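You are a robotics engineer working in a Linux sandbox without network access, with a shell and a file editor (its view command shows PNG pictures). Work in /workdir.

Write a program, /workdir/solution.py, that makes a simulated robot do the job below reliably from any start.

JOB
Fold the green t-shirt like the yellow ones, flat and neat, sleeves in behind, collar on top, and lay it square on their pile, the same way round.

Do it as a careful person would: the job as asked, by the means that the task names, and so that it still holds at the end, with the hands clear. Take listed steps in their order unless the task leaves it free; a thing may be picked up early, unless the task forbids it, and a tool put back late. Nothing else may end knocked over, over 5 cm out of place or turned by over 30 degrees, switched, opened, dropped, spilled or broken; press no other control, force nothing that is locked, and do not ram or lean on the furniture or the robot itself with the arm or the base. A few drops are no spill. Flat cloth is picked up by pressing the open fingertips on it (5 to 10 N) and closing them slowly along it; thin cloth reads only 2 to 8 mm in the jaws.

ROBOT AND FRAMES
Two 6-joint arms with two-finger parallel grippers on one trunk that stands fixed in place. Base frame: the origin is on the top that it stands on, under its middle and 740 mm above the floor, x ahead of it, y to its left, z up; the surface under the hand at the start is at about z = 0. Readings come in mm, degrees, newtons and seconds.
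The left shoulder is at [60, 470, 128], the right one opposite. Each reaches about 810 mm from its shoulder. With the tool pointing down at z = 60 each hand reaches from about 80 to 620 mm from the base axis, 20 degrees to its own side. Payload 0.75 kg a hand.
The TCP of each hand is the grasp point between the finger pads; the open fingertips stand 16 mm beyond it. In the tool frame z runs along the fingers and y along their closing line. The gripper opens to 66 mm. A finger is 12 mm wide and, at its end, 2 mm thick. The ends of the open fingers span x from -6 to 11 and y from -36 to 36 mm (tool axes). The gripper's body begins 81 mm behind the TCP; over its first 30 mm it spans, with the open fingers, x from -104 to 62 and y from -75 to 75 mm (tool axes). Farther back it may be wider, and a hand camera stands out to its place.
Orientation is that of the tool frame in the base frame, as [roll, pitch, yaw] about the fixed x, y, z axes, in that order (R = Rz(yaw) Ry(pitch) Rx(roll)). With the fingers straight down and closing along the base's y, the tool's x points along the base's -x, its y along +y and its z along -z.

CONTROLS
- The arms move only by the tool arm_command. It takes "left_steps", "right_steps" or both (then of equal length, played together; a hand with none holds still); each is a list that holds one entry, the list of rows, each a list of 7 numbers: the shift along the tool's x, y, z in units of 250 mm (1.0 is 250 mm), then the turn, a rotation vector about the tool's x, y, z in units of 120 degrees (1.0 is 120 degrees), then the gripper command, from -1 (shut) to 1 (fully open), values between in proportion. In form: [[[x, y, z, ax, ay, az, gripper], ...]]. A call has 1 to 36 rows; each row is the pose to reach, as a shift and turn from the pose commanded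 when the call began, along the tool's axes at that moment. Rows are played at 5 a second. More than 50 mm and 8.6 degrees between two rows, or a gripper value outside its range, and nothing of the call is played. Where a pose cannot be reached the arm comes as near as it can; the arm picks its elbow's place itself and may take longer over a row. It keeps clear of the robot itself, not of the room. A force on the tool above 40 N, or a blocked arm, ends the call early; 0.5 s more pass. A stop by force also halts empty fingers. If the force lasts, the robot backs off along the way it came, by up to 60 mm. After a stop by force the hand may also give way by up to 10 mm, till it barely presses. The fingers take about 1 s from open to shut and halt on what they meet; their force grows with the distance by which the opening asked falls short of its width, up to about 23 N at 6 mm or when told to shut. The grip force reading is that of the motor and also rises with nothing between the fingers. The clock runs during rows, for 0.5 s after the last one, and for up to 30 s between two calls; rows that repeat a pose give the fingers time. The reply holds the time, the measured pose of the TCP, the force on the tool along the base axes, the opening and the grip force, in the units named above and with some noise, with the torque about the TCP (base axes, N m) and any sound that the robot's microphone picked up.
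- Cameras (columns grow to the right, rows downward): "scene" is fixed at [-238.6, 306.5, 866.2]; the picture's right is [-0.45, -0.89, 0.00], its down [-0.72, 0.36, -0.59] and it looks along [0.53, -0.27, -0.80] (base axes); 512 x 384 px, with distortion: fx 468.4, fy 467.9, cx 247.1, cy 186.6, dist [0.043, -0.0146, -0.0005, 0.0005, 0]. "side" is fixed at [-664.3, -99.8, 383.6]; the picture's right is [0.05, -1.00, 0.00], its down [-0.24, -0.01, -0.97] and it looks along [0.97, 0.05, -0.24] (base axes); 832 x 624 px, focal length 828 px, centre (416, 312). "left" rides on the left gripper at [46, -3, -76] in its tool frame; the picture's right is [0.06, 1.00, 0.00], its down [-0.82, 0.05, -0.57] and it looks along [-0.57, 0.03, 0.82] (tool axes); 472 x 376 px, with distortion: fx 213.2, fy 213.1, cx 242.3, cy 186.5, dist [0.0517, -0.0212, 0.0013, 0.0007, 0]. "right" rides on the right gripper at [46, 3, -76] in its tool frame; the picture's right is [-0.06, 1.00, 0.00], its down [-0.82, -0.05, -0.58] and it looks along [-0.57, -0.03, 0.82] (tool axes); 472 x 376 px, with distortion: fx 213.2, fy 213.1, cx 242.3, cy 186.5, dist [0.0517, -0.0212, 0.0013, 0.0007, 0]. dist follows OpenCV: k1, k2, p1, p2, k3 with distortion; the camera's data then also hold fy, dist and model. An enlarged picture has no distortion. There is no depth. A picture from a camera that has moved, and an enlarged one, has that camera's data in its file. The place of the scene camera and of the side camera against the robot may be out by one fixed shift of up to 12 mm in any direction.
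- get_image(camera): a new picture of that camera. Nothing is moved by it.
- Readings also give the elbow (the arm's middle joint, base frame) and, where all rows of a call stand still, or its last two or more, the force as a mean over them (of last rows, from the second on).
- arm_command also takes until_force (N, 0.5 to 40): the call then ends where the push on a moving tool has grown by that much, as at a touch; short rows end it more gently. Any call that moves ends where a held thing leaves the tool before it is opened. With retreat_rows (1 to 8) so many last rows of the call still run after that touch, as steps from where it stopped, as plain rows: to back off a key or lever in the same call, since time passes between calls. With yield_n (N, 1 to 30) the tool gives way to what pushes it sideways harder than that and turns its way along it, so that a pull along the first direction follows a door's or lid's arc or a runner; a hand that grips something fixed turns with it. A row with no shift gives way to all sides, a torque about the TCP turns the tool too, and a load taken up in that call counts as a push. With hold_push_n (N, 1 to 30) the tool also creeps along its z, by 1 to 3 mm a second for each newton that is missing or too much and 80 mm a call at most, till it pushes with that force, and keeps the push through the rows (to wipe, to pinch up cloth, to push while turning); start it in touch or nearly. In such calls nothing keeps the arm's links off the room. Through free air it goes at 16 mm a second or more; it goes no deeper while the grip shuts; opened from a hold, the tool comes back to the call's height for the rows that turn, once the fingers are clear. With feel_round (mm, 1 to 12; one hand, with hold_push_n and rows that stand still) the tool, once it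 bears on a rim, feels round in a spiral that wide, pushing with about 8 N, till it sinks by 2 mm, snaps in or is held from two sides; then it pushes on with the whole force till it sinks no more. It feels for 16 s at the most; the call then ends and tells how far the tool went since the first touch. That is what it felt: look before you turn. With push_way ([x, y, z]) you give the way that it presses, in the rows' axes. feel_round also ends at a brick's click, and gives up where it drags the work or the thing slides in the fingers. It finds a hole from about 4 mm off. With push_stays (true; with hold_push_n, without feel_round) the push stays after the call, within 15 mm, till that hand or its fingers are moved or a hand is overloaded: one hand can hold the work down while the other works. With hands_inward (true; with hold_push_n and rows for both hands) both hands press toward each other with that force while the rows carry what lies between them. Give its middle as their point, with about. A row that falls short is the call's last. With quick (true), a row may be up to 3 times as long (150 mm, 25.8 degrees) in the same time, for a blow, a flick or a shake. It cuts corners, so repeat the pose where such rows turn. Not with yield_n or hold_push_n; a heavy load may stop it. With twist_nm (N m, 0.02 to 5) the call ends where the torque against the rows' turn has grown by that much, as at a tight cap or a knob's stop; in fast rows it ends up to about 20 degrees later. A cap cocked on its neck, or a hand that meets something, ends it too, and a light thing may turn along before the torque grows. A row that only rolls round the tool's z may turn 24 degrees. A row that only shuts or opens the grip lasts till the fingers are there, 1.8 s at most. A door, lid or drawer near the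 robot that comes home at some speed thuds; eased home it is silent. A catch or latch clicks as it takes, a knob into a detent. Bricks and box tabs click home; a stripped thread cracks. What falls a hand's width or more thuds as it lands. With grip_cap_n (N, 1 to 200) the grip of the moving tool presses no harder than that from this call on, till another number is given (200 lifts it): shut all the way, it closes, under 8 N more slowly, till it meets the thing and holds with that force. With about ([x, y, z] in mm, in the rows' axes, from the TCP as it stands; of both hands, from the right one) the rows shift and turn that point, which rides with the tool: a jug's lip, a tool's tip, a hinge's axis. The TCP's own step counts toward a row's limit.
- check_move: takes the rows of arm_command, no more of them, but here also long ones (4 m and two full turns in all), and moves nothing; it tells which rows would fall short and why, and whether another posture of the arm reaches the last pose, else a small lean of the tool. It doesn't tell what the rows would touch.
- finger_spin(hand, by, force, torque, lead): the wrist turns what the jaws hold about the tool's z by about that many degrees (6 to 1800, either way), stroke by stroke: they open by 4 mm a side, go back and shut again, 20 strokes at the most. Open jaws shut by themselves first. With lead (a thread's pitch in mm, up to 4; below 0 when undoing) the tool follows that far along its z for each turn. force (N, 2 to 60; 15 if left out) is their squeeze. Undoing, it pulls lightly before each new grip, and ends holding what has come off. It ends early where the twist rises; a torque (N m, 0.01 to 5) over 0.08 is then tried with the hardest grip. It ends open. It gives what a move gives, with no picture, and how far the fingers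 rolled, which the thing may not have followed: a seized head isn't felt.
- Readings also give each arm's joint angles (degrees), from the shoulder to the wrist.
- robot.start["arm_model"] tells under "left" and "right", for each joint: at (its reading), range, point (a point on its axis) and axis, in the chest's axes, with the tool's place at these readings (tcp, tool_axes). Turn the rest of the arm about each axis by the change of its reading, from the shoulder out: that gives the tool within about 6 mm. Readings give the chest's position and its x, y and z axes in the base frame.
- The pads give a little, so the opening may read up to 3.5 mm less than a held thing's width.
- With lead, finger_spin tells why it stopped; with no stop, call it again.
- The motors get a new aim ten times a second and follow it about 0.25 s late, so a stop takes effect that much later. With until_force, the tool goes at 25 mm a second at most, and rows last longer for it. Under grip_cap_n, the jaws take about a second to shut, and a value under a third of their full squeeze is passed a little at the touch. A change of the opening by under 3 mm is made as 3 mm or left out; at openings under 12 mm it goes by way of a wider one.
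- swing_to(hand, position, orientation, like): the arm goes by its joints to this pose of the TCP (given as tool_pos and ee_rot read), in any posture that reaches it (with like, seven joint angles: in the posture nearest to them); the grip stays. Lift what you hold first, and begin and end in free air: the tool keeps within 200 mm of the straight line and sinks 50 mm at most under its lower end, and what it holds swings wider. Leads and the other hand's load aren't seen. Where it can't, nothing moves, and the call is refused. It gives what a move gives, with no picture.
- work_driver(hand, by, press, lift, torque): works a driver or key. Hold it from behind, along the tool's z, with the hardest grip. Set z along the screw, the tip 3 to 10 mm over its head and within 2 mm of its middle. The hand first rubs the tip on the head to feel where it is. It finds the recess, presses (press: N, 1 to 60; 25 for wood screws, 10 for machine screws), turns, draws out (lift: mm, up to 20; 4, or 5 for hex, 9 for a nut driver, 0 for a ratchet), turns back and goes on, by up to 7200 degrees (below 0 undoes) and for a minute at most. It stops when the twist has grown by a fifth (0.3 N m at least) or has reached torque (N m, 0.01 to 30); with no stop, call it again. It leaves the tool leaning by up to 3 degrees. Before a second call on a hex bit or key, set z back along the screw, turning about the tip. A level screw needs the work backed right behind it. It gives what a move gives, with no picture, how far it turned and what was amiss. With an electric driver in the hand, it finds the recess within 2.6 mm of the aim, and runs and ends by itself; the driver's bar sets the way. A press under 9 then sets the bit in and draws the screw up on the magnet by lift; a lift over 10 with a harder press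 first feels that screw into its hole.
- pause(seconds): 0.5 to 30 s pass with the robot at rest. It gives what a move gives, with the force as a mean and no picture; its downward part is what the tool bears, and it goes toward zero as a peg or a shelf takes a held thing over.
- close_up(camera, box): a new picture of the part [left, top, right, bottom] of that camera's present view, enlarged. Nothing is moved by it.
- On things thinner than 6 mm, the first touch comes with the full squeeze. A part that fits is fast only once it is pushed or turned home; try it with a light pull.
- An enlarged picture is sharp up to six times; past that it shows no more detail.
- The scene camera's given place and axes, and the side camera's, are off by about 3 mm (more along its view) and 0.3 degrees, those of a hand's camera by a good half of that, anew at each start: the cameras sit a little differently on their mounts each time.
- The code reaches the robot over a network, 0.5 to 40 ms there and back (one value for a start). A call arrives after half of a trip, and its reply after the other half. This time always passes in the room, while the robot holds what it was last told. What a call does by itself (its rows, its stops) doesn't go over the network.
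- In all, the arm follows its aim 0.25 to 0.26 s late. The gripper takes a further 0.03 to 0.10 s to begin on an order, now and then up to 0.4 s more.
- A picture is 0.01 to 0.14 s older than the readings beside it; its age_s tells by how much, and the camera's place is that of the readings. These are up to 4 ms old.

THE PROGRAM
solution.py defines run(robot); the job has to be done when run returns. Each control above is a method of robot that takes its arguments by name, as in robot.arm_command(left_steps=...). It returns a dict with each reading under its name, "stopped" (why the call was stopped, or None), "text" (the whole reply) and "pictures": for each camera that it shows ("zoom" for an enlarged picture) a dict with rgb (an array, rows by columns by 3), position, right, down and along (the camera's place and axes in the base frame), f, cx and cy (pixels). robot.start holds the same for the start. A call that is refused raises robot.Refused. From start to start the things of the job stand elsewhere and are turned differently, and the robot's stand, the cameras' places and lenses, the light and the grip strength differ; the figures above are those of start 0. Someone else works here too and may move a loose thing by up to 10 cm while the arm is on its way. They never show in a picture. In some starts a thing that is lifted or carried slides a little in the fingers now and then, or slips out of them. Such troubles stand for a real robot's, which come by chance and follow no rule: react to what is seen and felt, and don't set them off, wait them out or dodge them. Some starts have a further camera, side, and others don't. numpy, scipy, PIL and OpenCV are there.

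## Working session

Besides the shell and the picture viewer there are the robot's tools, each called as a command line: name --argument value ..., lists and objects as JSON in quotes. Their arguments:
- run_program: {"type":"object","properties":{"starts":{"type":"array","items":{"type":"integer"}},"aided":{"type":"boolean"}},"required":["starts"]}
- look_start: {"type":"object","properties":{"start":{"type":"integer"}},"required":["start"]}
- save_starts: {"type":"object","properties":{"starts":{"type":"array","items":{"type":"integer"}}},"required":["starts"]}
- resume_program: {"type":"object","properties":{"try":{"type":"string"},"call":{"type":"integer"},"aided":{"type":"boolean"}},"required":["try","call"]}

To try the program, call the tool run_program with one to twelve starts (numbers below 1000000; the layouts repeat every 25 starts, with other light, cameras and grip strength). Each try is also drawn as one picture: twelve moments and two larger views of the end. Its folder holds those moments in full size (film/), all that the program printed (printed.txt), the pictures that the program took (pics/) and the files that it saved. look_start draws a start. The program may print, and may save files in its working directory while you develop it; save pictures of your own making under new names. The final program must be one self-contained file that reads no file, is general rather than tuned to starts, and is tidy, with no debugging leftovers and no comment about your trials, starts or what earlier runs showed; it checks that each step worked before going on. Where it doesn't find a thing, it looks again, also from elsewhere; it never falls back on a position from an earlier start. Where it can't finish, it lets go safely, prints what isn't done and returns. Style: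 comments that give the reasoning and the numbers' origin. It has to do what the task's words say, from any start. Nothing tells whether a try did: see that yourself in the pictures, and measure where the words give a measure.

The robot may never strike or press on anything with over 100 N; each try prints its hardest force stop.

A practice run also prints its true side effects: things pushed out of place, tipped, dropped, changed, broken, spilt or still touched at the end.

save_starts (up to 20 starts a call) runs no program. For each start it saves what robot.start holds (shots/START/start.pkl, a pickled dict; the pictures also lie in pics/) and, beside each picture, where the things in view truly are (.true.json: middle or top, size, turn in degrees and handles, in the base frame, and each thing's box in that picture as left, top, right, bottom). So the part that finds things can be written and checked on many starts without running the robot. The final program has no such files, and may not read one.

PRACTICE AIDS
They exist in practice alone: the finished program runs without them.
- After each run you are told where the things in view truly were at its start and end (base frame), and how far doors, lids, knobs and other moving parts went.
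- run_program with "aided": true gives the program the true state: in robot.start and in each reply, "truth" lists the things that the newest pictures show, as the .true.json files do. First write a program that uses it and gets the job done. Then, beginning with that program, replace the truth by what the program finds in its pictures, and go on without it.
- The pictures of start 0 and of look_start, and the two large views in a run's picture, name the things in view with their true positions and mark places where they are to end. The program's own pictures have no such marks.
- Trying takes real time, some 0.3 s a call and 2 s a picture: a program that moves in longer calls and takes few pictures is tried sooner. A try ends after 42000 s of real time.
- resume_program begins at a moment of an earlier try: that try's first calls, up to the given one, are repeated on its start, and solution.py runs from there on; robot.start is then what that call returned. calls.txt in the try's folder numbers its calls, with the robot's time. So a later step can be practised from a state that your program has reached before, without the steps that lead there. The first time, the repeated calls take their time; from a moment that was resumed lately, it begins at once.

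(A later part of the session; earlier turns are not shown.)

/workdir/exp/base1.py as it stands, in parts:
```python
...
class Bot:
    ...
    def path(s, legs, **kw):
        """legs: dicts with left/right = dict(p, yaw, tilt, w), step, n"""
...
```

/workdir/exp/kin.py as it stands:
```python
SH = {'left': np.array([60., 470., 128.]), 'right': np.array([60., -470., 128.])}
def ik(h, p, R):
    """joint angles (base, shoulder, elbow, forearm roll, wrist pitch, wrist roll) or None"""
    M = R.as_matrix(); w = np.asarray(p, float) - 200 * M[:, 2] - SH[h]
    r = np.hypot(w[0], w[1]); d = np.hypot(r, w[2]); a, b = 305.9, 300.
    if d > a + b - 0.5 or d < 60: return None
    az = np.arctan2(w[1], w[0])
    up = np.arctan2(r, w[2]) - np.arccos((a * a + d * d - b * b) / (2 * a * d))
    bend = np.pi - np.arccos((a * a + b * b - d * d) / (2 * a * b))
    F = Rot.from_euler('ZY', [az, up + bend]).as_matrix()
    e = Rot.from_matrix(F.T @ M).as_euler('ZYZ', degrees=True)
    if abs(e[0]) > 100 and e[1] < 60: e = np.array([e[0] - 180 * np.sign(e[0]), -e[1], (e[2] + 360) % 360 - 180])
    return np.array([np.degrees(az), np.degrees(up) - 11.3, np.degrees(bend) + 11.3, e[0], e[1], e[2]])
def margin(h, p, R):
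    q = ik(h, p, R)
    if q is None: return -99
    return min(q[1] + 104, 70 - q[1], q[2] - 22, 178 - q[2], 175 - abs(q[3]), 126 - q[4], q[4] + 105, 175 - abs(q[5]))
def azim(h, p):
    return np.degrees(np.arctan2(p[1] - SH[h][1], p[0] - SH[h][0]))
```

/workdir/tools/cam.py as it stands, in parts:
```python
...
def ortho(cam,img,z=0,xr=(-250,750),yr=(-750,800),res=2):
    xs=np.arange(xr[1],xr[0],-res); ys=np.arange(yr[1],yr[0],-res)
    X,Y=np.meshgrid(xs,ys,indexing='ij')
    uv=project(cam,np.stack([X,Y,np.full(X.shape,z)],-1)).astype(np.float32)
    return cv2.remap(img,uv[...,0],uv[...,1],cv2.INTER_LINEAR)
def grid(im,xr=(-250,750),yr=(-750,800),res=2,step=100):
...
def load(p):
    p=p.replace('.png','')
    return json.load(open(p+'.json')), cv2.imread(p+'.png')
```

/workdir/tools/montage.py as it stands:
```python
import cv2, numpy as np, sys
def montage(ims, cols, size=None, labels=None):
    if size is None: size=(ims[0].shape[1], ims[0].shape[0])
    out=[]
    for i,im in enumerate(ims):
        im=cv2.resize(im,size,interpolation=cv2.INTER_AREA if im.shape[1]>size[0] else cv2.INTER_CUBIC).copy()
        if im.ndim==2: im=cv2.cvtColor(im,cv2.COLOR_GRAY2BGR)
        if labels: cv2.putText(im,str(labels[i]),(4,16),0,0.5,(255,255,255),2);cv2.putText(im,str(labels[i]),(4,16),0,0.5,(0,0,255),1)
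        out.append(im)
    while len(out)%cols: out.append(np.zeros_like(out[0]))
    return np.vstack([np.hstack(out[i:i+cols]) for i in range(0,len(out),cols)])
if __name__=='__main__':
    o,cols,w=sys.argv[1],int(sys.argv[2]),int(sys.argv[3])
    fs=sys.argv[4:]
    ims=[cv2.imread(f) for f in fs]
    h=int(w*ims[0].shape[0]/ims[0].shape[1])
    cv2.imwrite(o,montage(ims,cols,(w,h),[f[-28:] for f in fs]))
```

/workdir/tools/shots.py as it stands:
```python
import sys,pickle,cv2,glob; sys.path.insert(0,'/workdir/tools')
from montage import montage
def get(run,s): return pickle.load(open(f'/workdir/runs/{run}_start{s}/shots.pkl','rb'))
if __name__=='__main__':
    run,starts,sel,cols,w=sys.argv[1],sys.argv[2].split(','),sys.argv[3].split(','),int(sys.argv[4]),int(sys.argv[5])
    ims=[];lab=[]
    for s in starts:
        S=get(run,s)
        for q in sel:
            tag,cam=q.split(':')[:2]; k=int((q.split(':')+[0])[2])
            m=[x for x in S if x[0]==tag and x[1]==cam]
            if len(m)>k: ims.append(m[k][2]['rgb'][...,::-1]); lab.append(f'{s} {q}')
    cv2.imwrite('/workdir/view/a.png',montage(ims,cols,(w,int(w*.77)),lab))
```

View /workdir/view/a.png

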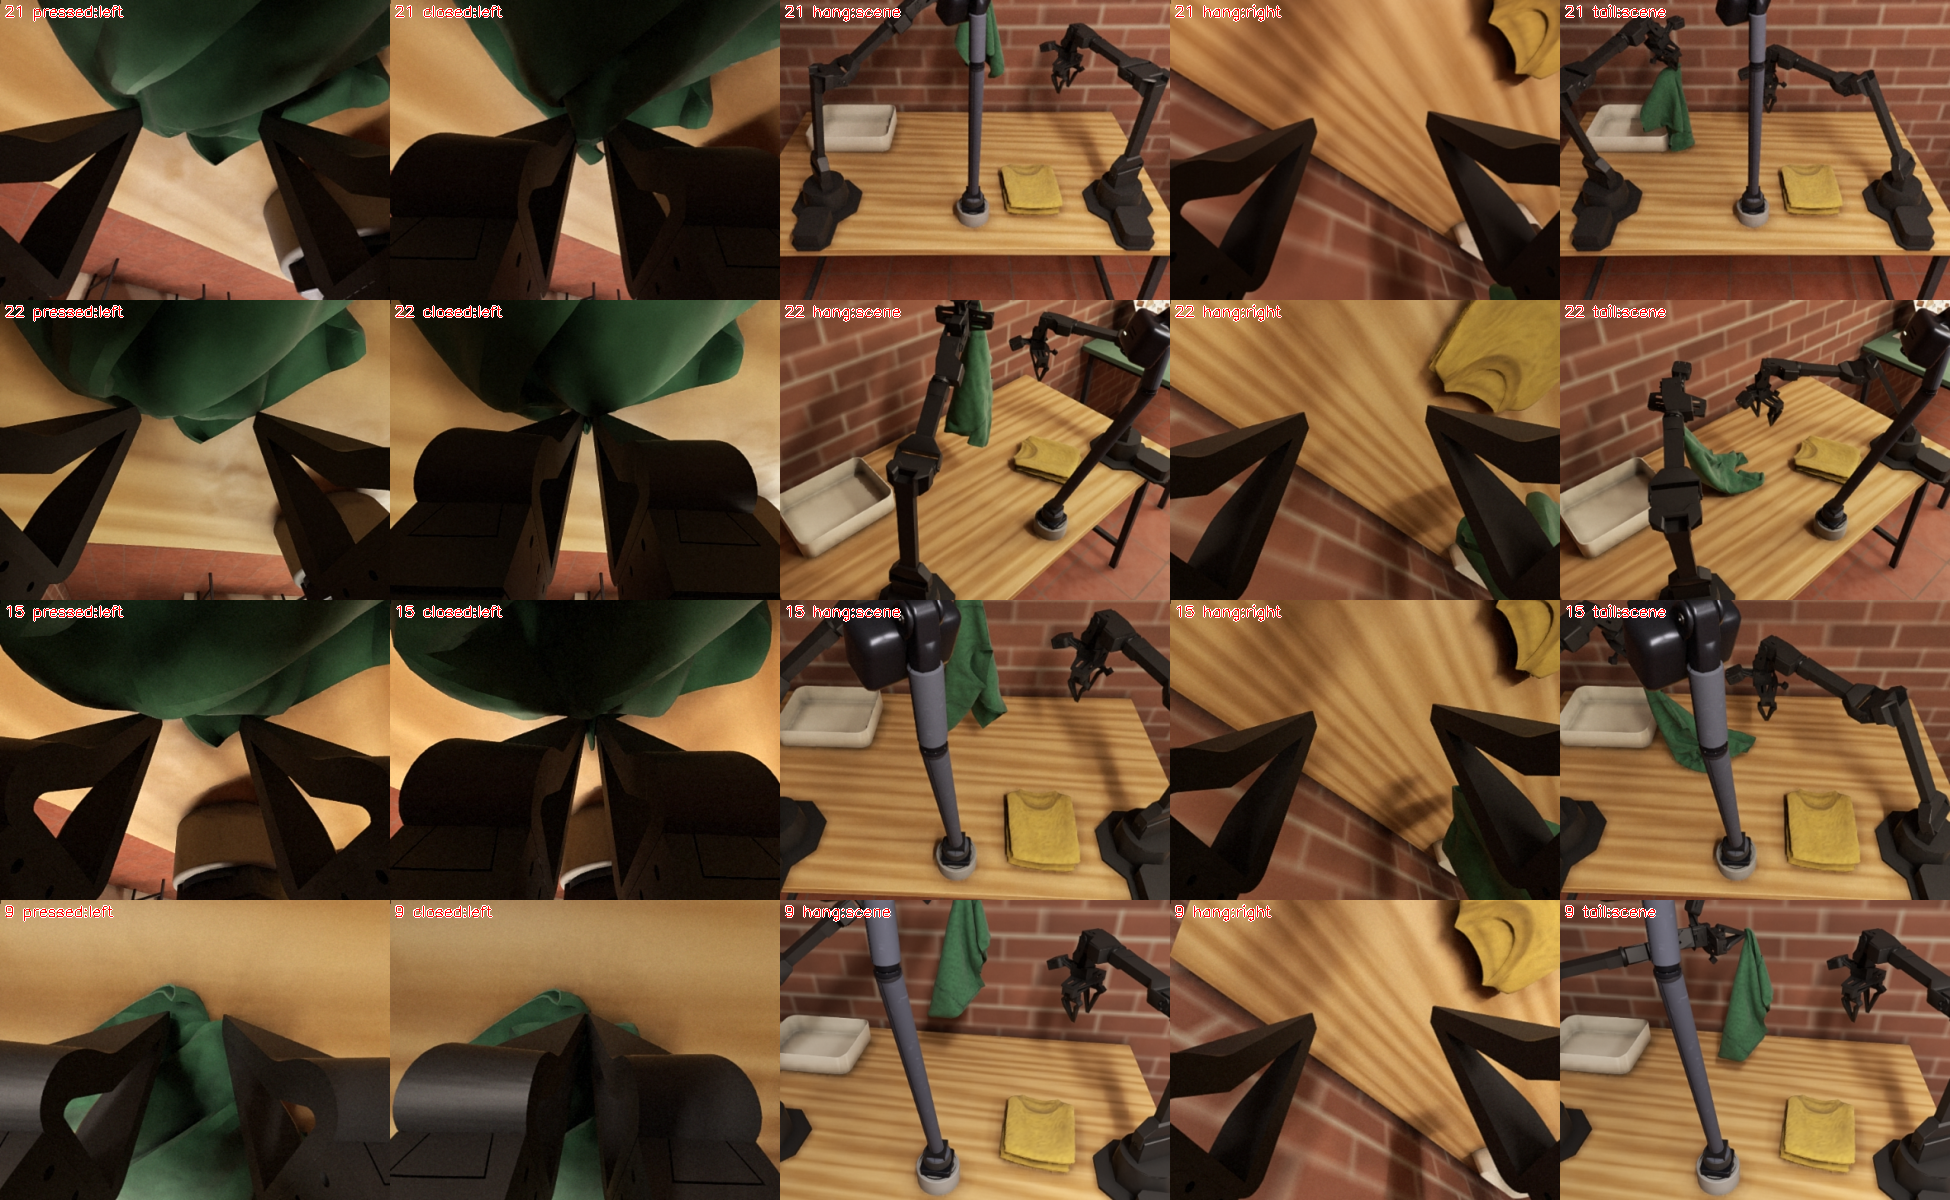

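```bash
cd /workdir; cut -c1-150 runs/006_start22/log.txt | sed -n '5,200p' | grep -v "^stretch" | head -90; python3 tools/shots.py 006 22,15 tail:right,pressed:right,closed:right,stretched:scene,stretched:side,laid1:scene,laid1:left,laid1:right 4 480
```

```text
t=7.2 rows 8 dt 2.2 real 56 
    l cmd [ 95. 163.  11.] at [97.7, 160.8, 19.7] F [-1.3, 3.4, 20.9] w 66.0 0.0 tilt 0 yaw -169
LOOK pressed ([[211, 129, 2], [192, 188, 2], [264, 205, 1], [79, 159, 1]], [171.0, 234.0, 2.0], 0.22, 64.0)
t=13.8 rows 2 dt 6.6 real 442 
    l cmd [ 95. 163.  11.] at [97.2, 160.4, 16.2] F [-0.2, -1.1, 11.0] w 4.9 5.2 tilt 0 yaw -169
LOOK closed ([[212, 126, 3], [193, 188, 2], [264, 205, 1], [84, 154, 0]], [171.0, 233.0, 2.0], 0.21, 63.0)
t=19.6 rows 26 dt 5.8 real 219 
    l cmd [370.   0. 600.] at [366.9, -4.2, 598.1] F [-4.9, 7.5, -6.8] w 2.9 29.0 tilt 100 yaw -57
LOOK hang ([[344, -1, 260], [400, -18, 107], [318, -22, 129], [371, -18, 617]], [403.0, -82.0, 358.0], 0.14, 617.0)
hang dists [358.4 510.8 490.9   0. ]
t=22.4 rows 11 dt 2.8 real 78 
    l cmd [380. 270. 330.] at [383.2, 264.1, 324.9] F [5.0, -4.0, 3.5] w 2.6 28.9 tilt 30 yaw -45
    r cmd [380. -60. 180.] at [379.3, -64.9, 177.2] F [-7.4, -8.8, -4.6] w 66.0 0.0 tilt 0 yaw 90
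LOOK tail ([[362, 143, 5], [401, -2, 2], [295, 7, 2], [393, 249, 316]], [418.0, 143.0, 86.0], 0.26, 323.0)
t=24.9 rows 9 dt 2.5 real 74 
    r cmd [401.  16.  11.] at [404.4, 15.5, 18.9] F [4.4, 7.4, 12.5] w 65.8 0.0 tilt 0 yaw 90
LOOK pressed ([[362, 142, 5], [402, 0, 2], [295, 7, 2], [393, 249, 316]], [419.0, 142.0, 87.0], 0.26, 323.0)
t=27.6 rows 2 dt 2.7 real 99 
    r cmd [401.  16.  11.] at [408.2, 13.6, 19.8] F [-7.0, -11.9, 6.4] w 4.2 29.6 tilt 0 yaw 90
LOOK closed ([[362, 142, 5], [407, 9, 2], [295, 7, 2], [393, 250, 315]], [412.0, 135.0, 89.0], 0.25, 323.0)
t=30.8 rows 12 dt 3.2 real 90 
    l cmd [330. 155. 400.] at [329.0, 155.3, 401.1] F [-5.6, 8.2, -11.0] w 2.6 29.2 tilt 12 yaw -90
    r cmd [ 330. -216.  400.] at [333.9, -207.4, 387.6] F [0.1, 1.0, -3.6] w 4.2 29.0 tilt 6 yaw 90
t=31.6 rows 1 dt 0.8 real 17 
    l cmd [330. 175. 400.] at [333.8, 164.6, 389.9] F [7.1, -10.6, 8.5] w 2.6 28.9 tilt 10 yaw -90
    r cmd [ 330. -236.  400.] at [333.0, -227.4, 392.8] F [6.7, 6.2, 9.4] w 4.2 29.2 tilt 6 yaw 90
t=32.3 rows 1 dt 0.7 real 14 
    l cmd [330. 185. 400.] at [333.7, 176.2, 390.4] F [7.6, -9.5, 10.1] w 2.6 28.3 tilt 10 yaw -90
    r cmd [ 330. -246.  400.] at [331.5, -237.2, 392.5] F [6.5, 6.8, 9.0] w 4.2 28.3 tilt 6 yaw 90
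t=33.0 rows 1 dt 0.7 real 17 
    l cmd [330. 195. 400.] at [334.2, 185.1, 390.1] F [4.9, -6.1, 4.3] w 2.6 29.0 tilt 8 yaw -90
    r cmd [ 330. -256.  400.] at [333.0, -248.2, 392.3] F [1.3, 2.3, -2.9] w 4.2 29.7 tilt 4 yaw 90
t=33.8 rows 1 dt 0.8 real 18 
    l cmd [330. 205. 400.] at [333.4, 196.1, 390.9] F [8.3, -9.5, 11.3] w 2.6 28.6 tilt 8 yaw -90
    r cmd [ 330. -266.  400.] at [332.1, -259.2, 393.2] F [7.0, 7.7, 8.7] w 4.2 29.1 tilt 4 yaw 90
t=34.5 rows 1 dt 0.7 real 18 
    l cmd [330. 215. 400.] at [333.3, 205.5, 390.6] F [4.9, -6.4, 5.1] w 2.6 28.9 tilt 6 yaw -90
    r cmd [ 330. -276.  400.] at [332.5, -268.8, 393.8] F [7.4, 7.8, 8.1] w 4.2 29.4 tilt 4 yaw 90
t=35.2 rows 1 dt 0.7 real 19 
    l cmd [330. 225. 400.] at [332.4, 215.2, 390.8] F [7.2, -10.6, 10.2] w 2.6 29.2 tilt 6 yaw -90
    r cmd [ 330. -286.  400.] at [332.2, -277.7, 392.9] F [6.6, 8.7, 8.6] w 4.2 28.6 tilt 4 yaw 90
t=36.0 rows 1 dt 0.8 real 21 
    l cmd [330. 235. 400.] at [332.1, 223.8, 391.3] F [7.8, -12.6, 9.4] w 2.6 29.8 tilt 6 yaw -90
    r cmd [ 330. -296.  400.] at [332.2, -286.7, 393.1] F [7.3, 9.2, 7.5] w 3.9 28.9 tilt 4 yaw 90
t=36.8 rows 1 dt 0.8 real 21 
    l cmd [330. 245. 400.] at [331.9, 233.1, 391.4] F [7.4, -13.2, 8.5] w 2.6 29.0 tilt 6 yaw -90
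    r cmd [ 330. -306.  400.] at [331.2, -295.7, 393.1] F [6.5, 9.6, 6.9] w 3.9 28.7 tilt 4 yaw 90
LOOK stretched ([[303, -95, 264], [331, -301, 375], [300, -164, 111], [328, 219, 375]], [315.0, 70.0, 181.0], 0.2, 389.0)
t=41.1 rows 18 dt 4.3 real 97 
    l cmd [560. 231.  30.] at [554.3, 223.8, 31.6] F [-11.2, 2.7, -0.8] w 2.6 29.0 tilt 0 yaw -90
    r cmd [ 560. -292.   30.] at [555.7, -286.5, 32.2] F [-10.4, -0.5, -0.6] w 3.9 28.9 tilt 0 yaw 90
t=43.6 rows 4 dt 2.5 real 40 
    l cmd [560. 241. 150.] at [558.7, 240.4, 124.5] F [-0.2, 0.6, -4.0] w 49.7 0.1 tilt 0 yaw -90
    r cmd [ 560. -302.  150.] at [559.6, -301.0, 128.8] F [-0.7, 0.5, -4.8] w 49.9 0.0 tilt 0 yaw 90
t=45.6 rows 7 dt 2.0 real 5 
    l cmd [330. 150. 330.] at [333.7, 146.0, 313.9] F [-0.7, 0.9, -4.2] w 65.5 0.1 tilt 0 yaw -60
    r cmd [ 380. -230.  330.] at [385.9, -226.2, 314.7] F [0.3, 0.1, -4.2] w 66.0 0.0 tilt 0 yaw 60
LOOK laid1 ([[451, -117, 6], [546, -305, 2], [310, -152, 26], [621, 90, 8]], [377.0, 69.0, 2.0], 0.65, 34.0)
t=49.2 rows 14 dt 3.6 real 7 
    l cmd [609.  76. 150.] at [607.0, 73.9, 152.3] F [-6.9, 4.0, -1.2] w 65.5 0.1 tilt 32 yaw 49
    r cmd [ 326. -145.  150.] at [328.7, -146.2, 153.1] F [0.6, 1.2, 3.8] w 66.0 0.1 tilt 0 yaw 24
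t=51.2 rows 7 dt 2.0 real 20 
    l cmd [609.  76.  11.] at [613.2, 72.6, 28.7] F [5.1, -4.3, 14.7] w 65.0 0.0 tilt 24 yaw 49
    r cmd [ 326. -145.   11.] at [329.9, -143.9, 18.9] F [0.2, -0.2, 10.0] w 65.8 0.1 tilt 0 yaw 24
LOOK pressed ([[451, -117, 6], [546, -305, 2], [310, -150, 24], [626, 86, 8]], [377.0, 69.0, 2.0], 0.65, 35.0)
t=57.8 rows 2 dt 6.6 real 135 
    l cmd [609.  76.  11.] at [610.5, 74.9, 13.7] F [3.2, -2.9, 6.2] w 0.0 23.3 tilt 24 yaw 49
    r cmd [ 326. -145.   11.] at [330.6, -143.6, 18.8] F [0.2, 1.8, 11.2] w 6.5 5.7 tilt 0 yaw 24
LOOK closed ([[450, -117, 6], [544, -313, 2], [315, -165, 30], [642, 70, 6]], [385.0, 54.0, 11.0], 0.61, 35.0)
t=62.6 rows 20 dt 4.8 real 146 
    l cmd [330. 175. 480.] at [327.5, 175.9, 482.7] F [-4.5, 5.5, -11.5] w 0.0 22.7 tilt 32 yaw -90
    r cmd [ 330. -216.  480.] at [326.0, -213.7, 479.7] F [-5.6, -4.7, -12.1] w 6.0 4.6 tilt 28 yaw 90
t=63.3 rows 1 dt 0.7 real 14 
    l cmd [330. 175. 480.] at [327.4, 175.9, 482.8] F [-4.8, 6.2, -11.3] w 0.0 22.3 tilt 32 yaw -90
    r cmd [ 330. -216.  480.] at [326.1, -213.8, 480.0] F [-5.2, -4.0, -13.8] w 6.0 4.4 tilt 28 yaw 90
t=64.1 rows 1 dt 0.8 real 15 
    l cmd [330. 185. 480.] at [326.3, 183.6, 481.4] F [-5.1, 4.8, -12.4] w 0.0 22.9 tilt 30 yaw -90
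    r cmd [ 330. -226.  480.] at [326.1, -223.6, 479.9] F [-2.5, -4.2, -7.5] w 6.0 4.3 tilt 26 yaw 90
t=64.8 rows 1 dt 0.7 real 14 
    l cmd [330. 195. 480.] at [333.3, 186.8, 471.1] F [5.8, -7.0, 11.9] w 0.0 21.9 tilt 30 yaw -90
    r cmd [ 330. -236.  480.] at [332.3, -228.1, 471.6] F [6.5, 5.7, 11.6] w 6.0 4.2 tilt 26 yaw 90
LOOK stretched2 ([[392, -203, 33], [409, -193, 187], [336, -255, 478], [260, -188, 44]], [362.0, -254.0, 263.0], 0.1, 478.0)
t=69.8 rows 21 dt 5.0 real 198 
    l cmd [560. 185.  30.] at [558.3, 183.2, 30.9] F [-12.8, 7.4, -0.9] w 0.0 22.8 tilt 0 yaw -90
    r cmd [ 560. -225.   30.] at [558.6, -226.7, 31.5] F [-11.1, -4.7, -1.0] w 6.0 4.3 tilt 0 yaw 90
t=71.7 rows 4 dt 1.9 real 46 
    l cmd [560. 195. 150.] at [559.2, 190.9, 123.2] F [-0.6, 0.0, -3.9] w 50.2 0.1 tilt 4 yaw -90
    r cmd [ 560. -235.  150.] at [560.1, -235.7, 131.6] F [-3.3, -1.0, -3.2] w 49.7 0.1 tilt 0 yaw 90
t=73.7 rows 7 dt 2.0 real 9 
    l cmd [330. 150. 330.] at [332.7, 145.5, 313.4] F [-0.4, 0.3, -4.0] w 66.0 0.1 tilt 0 yaw -60
```

View /workdir/view/a.png

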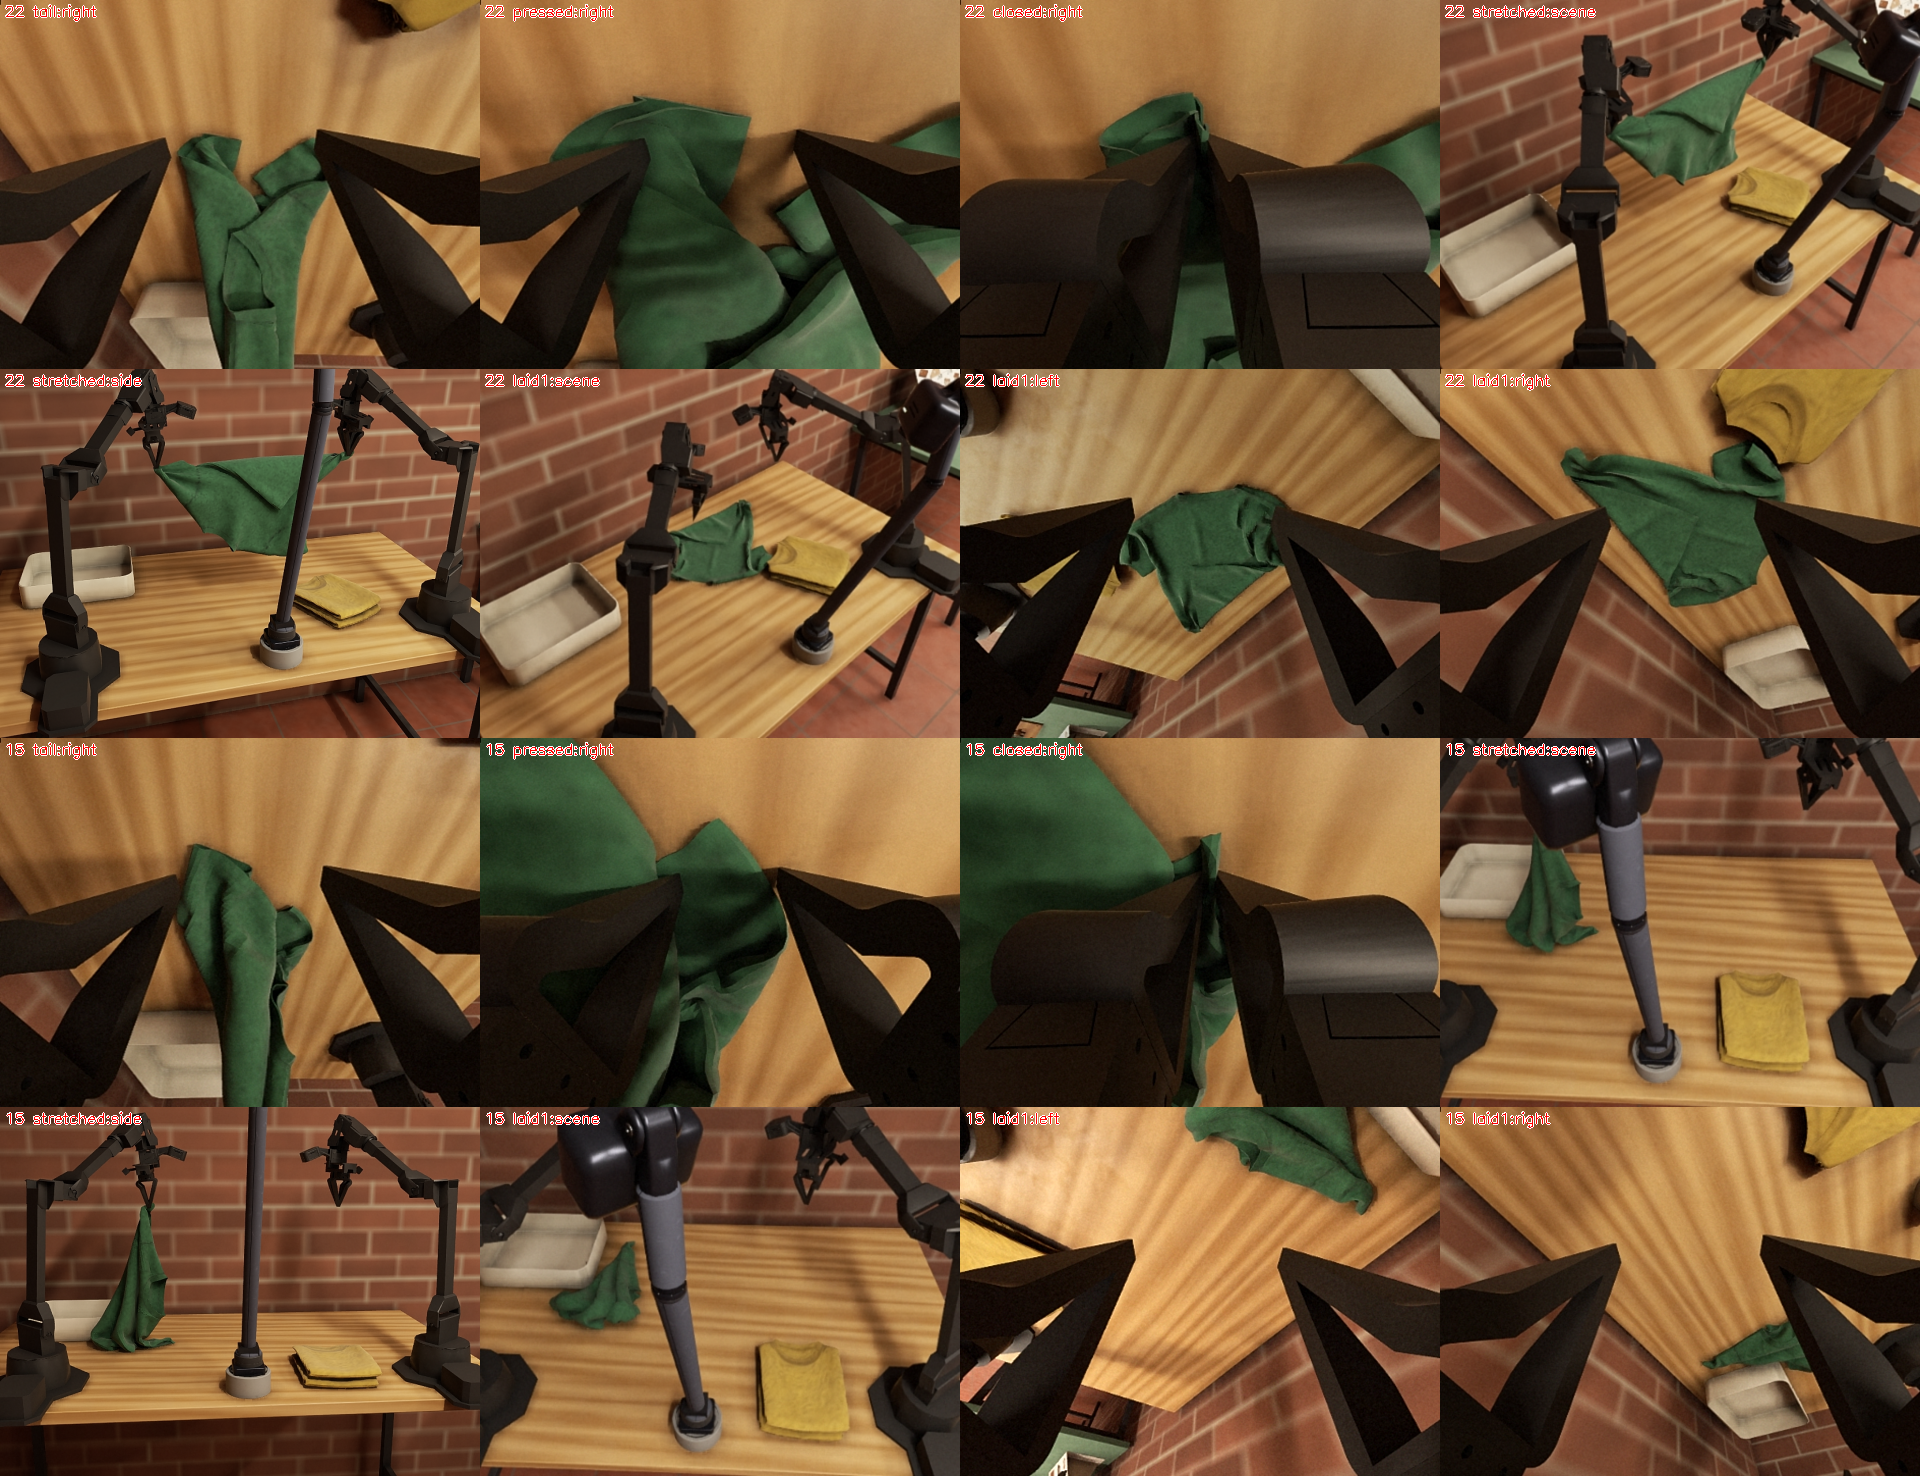

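```bash
cd /workdir; cut -c1-130 runs/006_start15/log.txt | sed -n '8,27p'; echo; cut -c1-130 runs/006_start5/log.txt | sed -n '8,13p'; echo;  sed -n '4,16p' runs/006_start9/log.txt | cut -c1-200; cat runs/006_start15/calls.txt | head -20 | xargs
python3 - <<'E'
import sys; sys.path.insert(0,'tools')
from shots import *; from cam import *
S=get('006',22); kw=dict(xr=(150,720),yr=(-400,250),res=0.9)
ims=[]
for tag,c,p,l,t in S:
    if tag=='laid1' and c in('scene','left'):
        im=ortho(p,p['rgb'][...,::-1].copy(),**kw); im=(255*(im/255.)**0.7).astype(np.uint8); im=grid(im,**kw)
        g=[x for x in t if 'green' in x['name']][0]
        for q in g['own_corners']+[g['neck']]: cv2.circle(im,(int((250-q[1])/.9),int((720-q[0])/.9)),4,(0,0,255),1)
        ims.append(im)
cv2.imwrite('view/a.png',np.hstack(ims))
E
```

```text
t=12.8 rows 3 dt 6.7 real 423 
    l cmd [ 68. 128.   8.] at [73.5, 121.1, 17.1] F [2.3, 1.6, 16.5] w 4.8 5.1 tilt 0 yaw -135
LOOK closed ([[186, 163, 4], [136, 203, 2], [186, 257, 1], [60, 110, 4]], [92.0, 229.0, 2.0], 0.22, 64.0)
t=18.2 rows 24 dt 5.4 real 262 
    l cmd [370.   0. 600.] at [365.2, -5.4, 593.1] F [-5.0, 7.3, -7.1] w 3.2 32.8 tilt 100 yaw -57
LOOK hang ([[361, -11, 253], [384, -62, 101], [334, 46, 128], [367, -13, 609]], [326.0, -67.0, 355.0], 0.16, 614.0)
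hang dists [356.1 510.6 485.7   0. ]
t=21.0 rows 11 dt 2.8 real 72 
    l cmd [380. 270. 330.] at [383.7, 264.3, 324.8] F [4.6, -4.5, 3.1] w 3.2 32.8 tilt 30 yaw -45
    r cmd [380. -60. 180.] at [380.7, -63.0, 178.0] F [-6.7, -9.0, -4.1] w 66.0 0.1 tilt 0 yaw 90
LOOK tail ([[389, 157, 12], [422, -31, 2], [308, 59, 1], [390, 253, 318]], [336.0, 152.0, 105.0], 0.27, 331.0)
t=23.6 rows 10 dt 2.6 real 69 
    r cmd [308.  77.   8.] at [312.3, 76.6, 13.2] F [3.8, 7.3, 13.9] w 44.2 0.0 tilt 2 yaw 90
LOOK pressed ([[390, 158, 11], [422, -31, 2], [309, 63, 1], [389, 254, 317]], [341.0, 153.0, 103.0], 0.27, 330.0)
t=30.1 rows 3 dt 6.5 real 243 
    r cmd [308.  77.   8.] at [316.7, 76.5, 13.5] F [-1.3, -7.2, 5.8] w 5.1 5.6 tilt 2 yaw 90
LOOK closed ([[389, 158, 8], [422, -31, 2], [312, 66, 2], [389, 255, 317]], [342.0, 154.0, 103.0], 0.27, 330.0)
t=33.2 rows 12 dt 3.1 real 87 
    l cmd [330. 155. 400.] at [329.3, 154.4, 399.0] F [-3.5, 5.5, -6.3] w 3.1 32.9 tilt 12 yaw -90
    r cmd [ 330. -191.  400.] at [330.5, -184.9, 391.1] F [-1.3, -0.2, -6.2] w 4.8 5.5 tilt 8 yaw 90

t=13.3 rows 3 dt 6.5 real 302 
    l cmd [ 64. 137.   8.] at [67.5, 128.6, 18.3] F [0.5, -2.6, 19.2] w 6.7 10.9 tilt 0 yaw -164
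LOOK closed ([[184, 111, 3], [160, 169, 2], [230, 192, 1], [55, 120, 10]], [135.0, 212.0, 2.0], 0.21, 64.0)
t=19.1 rows 26 dt 5.8 real 326 
    l cmd [370.   0. 600.] at [366.9, -2.0, 595.5] F [-3.8, 5.9, -7.3] w 4.6 4.1 tilt 100 yaw -57
LOOK hang ([[445, -85, 425], [384, -31, 242], [304, 15, 195], [365, -8, 609]], [380.0, -79.0, 359.0], 0.12, 613.0)

    r cmd [ 380. -330.  250.] at [378.3, -331.1, 250.1] F [-5.8, -2.8, -4.5] w 66.0 0.1 tilt 0 yaw 50
t=5.9 rows 8 dt 3.5 real 135 stopped in row 8 (left hand): the force on the tool passed its limit at 41 N (the readings are from after the stop); the commanded pose is now the measured one
    l cmd [ 62. 205.  20.] at [61.8, 204.7, 19.7] F [0.3, 1.2, 5.2] w 29.2 0.3 tilt 0 yaw -2
time: 5.9
left_tool_pos: [61.8, 204.7, 19.7]
left_ee_rot: [-178.5, 0.8, 177.9]
left_ft_force: [0.3, 1.2, 5.2]
left_ft_torque: [-0.07, -0.02, 0.03]
left_gripper_width: 29.2
left_grip_force: 0.3
left_joint angles: [90.1, -2.5, 0.0, 137.1, -1.0, 43.8, 88.7]
left_elbow: [60.0, 423.0, 430.1]
right_tool_p
1 4.0 s arm_command 2 6.1 s arm_command 3 6.1 s get_image 4 12.8 s arm_command 5 12.9 s get_image 6 18.2 s arm_command 7 18.2 s get_image 8 18.2 s get_image 9 18.2 s get_image 10 21.0 s arm_command 11 21.0 s get_image 12 21.0 s get_image 13 21.0 s get_image 14 23.6 s arm_command 15 23.6 s get_image 16 30.1 s arm_command 17 30.1 s get_image 18 33.2 s arm_command 19 33.9 s arm_command 20 34.6 s arm_command
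```

View /workdir/view/a.png

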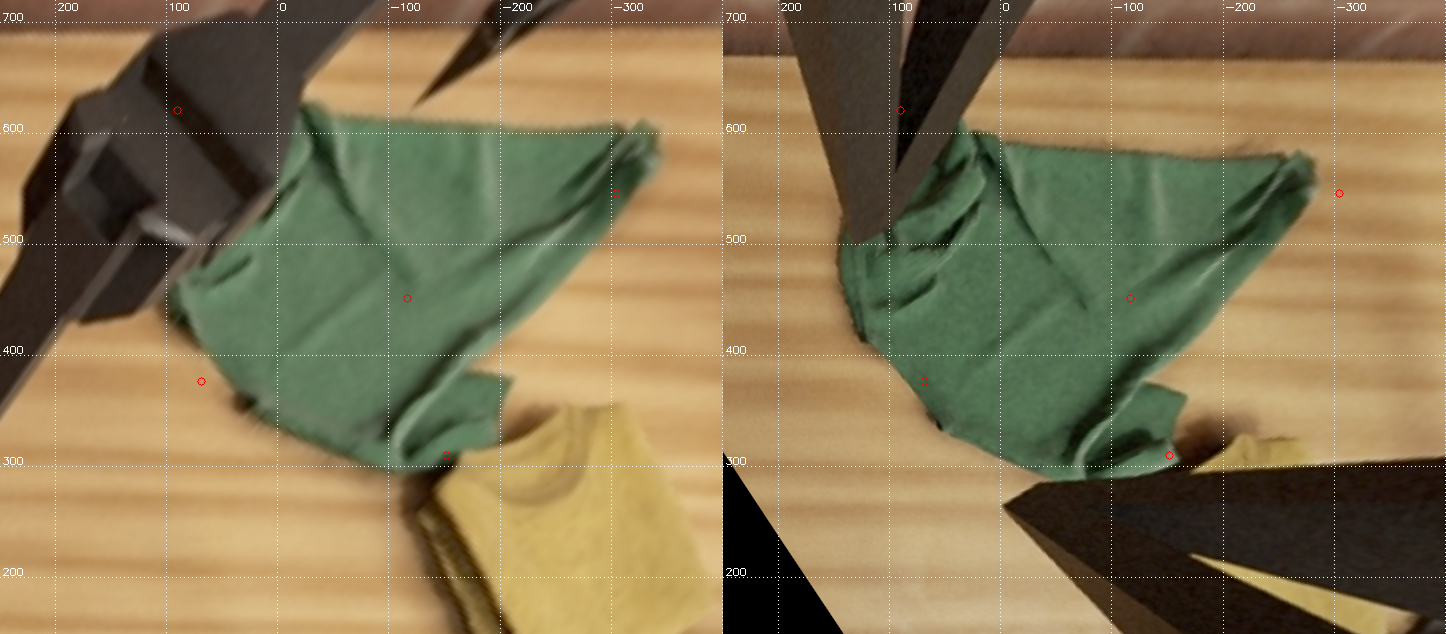

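```bash
cd /workdir; cut -c1-110 runs/006_start15/log.txt | sed -n '28,70p' | grep -E "r cmd|LOOK"; for s in 21 25 12 5 8 15 14 22 23 9 18 19; do echo $s $(grep -B2 "LOOK closed" runs/006_start$s/log.txt | grep -oE "dt [0-9.]+| w [0-9.]+ [0-9.]+" | xargs) "| hang" $(grep -B1 "LOOK hang" runs/006_start$s/log.txt | grep -oE " w [0-9.]+ [0-9.]+"); done; for s in 5 22 12; do grep -E "^t=" runs/006_start$s/log.txt | awk '{printf "%s/%s ", $5,$7}'; echo; done
```

```text
    r cmd [ 330. -211.  400.] at [332.2, -204.1, 391.3] F [6.8, 7.5, 10.3] w 4.8 5.9 tilt 8 yaw 90
    r cmd [ 330. -221.  400.] at [332.1, -213.6, 390.7] F [0.9, 2.3, -2.9] w 4.8 5.6 tilt 6 yaw 90
    r cmd [ 330. -231.  400.] at [331.4, -224.2, 392.6] F [7.3, 6.1, 7.5] w 4.8 5.6 tilt 6 yaw 90
    r cmd [ 330. -241.  400.] at [331.6, -233.8, 393.0] F [6.8, 8.8, 8.3] w 4.8 5.8 tilt 6 yaw 90
    r cmd [ 330. -251.  400.] at [331.0, -243.6, 393.4] F [-1.3, 1.3, -5.8] w 4.8 5.6 tilt 4 yaw 90
    r cmd [ 330. -261.  400.] at [331.6, -251.9, 393.4] F [6.2, 10.0, 9.6] w 4.8 5.5 tilt 4 yaw 90
    r cmd [ 330. -271.  400.] at [331.7, -259.6, 392.8] F [6.8, 12.4, 8.6] w 4.6 4.5 tilt 4 yaw 90
    r cmd [ 332. -276.  394.] at [331.8, -275.8, 394.4] F [1.5, 0.7, 1.6] w 0.0 25.8 tilt 4 yaw 90
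LOOK stretched ([[344, 298, 35], [320, 329, 9], [337, 190, 8], [331, 229, 378]], [322.0, 206.0, 142.0], 0.14, 
21 dt 3.3 w 10.9 31.1 dt 2.0 w 1.6 33.2 | hang w 9.9 28.1
25 dt 2.1 w 11.3 33.2 dt 1.6 w 0.0 25.6 | hang w 10.5 31.2
12 dt 3.3 w 10.4 29.8 dt 1.8 w 0.0 24.0 | hang w 9.7 27.3
5 dt 6.5 w 6.7 10.9 dt 1.7 w 0.0 25.5 | hang w 4.6 4.1
8 dt 1.7 w 8.3 22.9 dt 1.3 w 2.1 28.0 | hang w 5.5 27.9
15 dt 6.7 w 4.8 5.1 dt 6.5 w 5.1 5.6 | hang w 3.2 32.8
14 dt 2.0 w 9.4 25.2 dt 2.4 w 3.2 28.2 | hang w 6.1 20.8
22 dt 6.6 w 4.9 5.2 dt 2.7 w 4.2 29.6 w 0.0 23.3 w 6.5 5.7 | hang w 2.9 29.0
23 dt 1.8 w 7.3 27.7 dt 1.8 w 0.0 23.1 | hang w 5.8 22.1
9 dt 1.4 w 1.8 25.4 dt 1.4 w 0.0 19.7 | hang w 1.5 25.6
18 dt 1.8 w 2.3 33.0 dt 1.7 w 1.9 32.6 | hang w 2.3 33.1
19 dt 2.4 w 11.7 27.1 dt 8.4 w 4.1 6.1 | hang w 10.7 24.1
4.6/8 2.2/29 6.5/302 5.8/326 3.2/85 2.8/83 1.7/62 3.2/96 0.9/28 0.7/17 0.9/23 0.7/18 0.9/17 0.7/16 0.9/19 0.8/14 3.9/108 2.1/44 2.1/5 
5.0/13 2.2/56 6.6/442 5.8/219 2.8/78 2.5/74 2.7/99 3.2/90 0.8/17 0.7/14 0.7/17 0.8/18 0.7/18 0.7/19 0.8/21 0.8/21 4.3/97 2.5/40 2.0/5 3.6/7 2.0/20 6.6/135 4.8/146 0.7/14 0.8/15 0.7/14 5.0/198 1.9/46 2.0/9 
4.4/13 2.2/50 3.3/284 5.6/380 1.5/56 2.3/87 1.8/70 2.6/100 0.8/29 0.8/25 0.7/27 1.1/38 1.6/47 1.2/12 
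```

```bash
cd /workdir
python3 - <<'E'
import sys,pickle; sys.path.insert(0,'tools')
from cam import *; from montage import montage
log=pickle.load(open('runs/005_start8/log.pkl','rb'))
kw=dict(xr=(-100,750),yr=(-650,450),res=1.7)
def hp(im,s1=1.5,s2=12):
    g=np.log(im[...,1].astype(np.float32)+8); return np.clip(128+1400*(cv2.GaussianBlur(g,(0,0),s1)-cv2.GaussianBlur(g,(0,0),s2)),0,255).astype(np.uint8)
ims=[];lab=[]
for i in (2,0,1,6,7,13):
    c,p,_=log[i]; ims.append(hp(ortho(p,p['rgb'],**kw)));lab.append(f'{i} {c}')
cv2.imwrite('view/a.png',montage(ims,3,None,lab))
E
```

```text
(no output)
```

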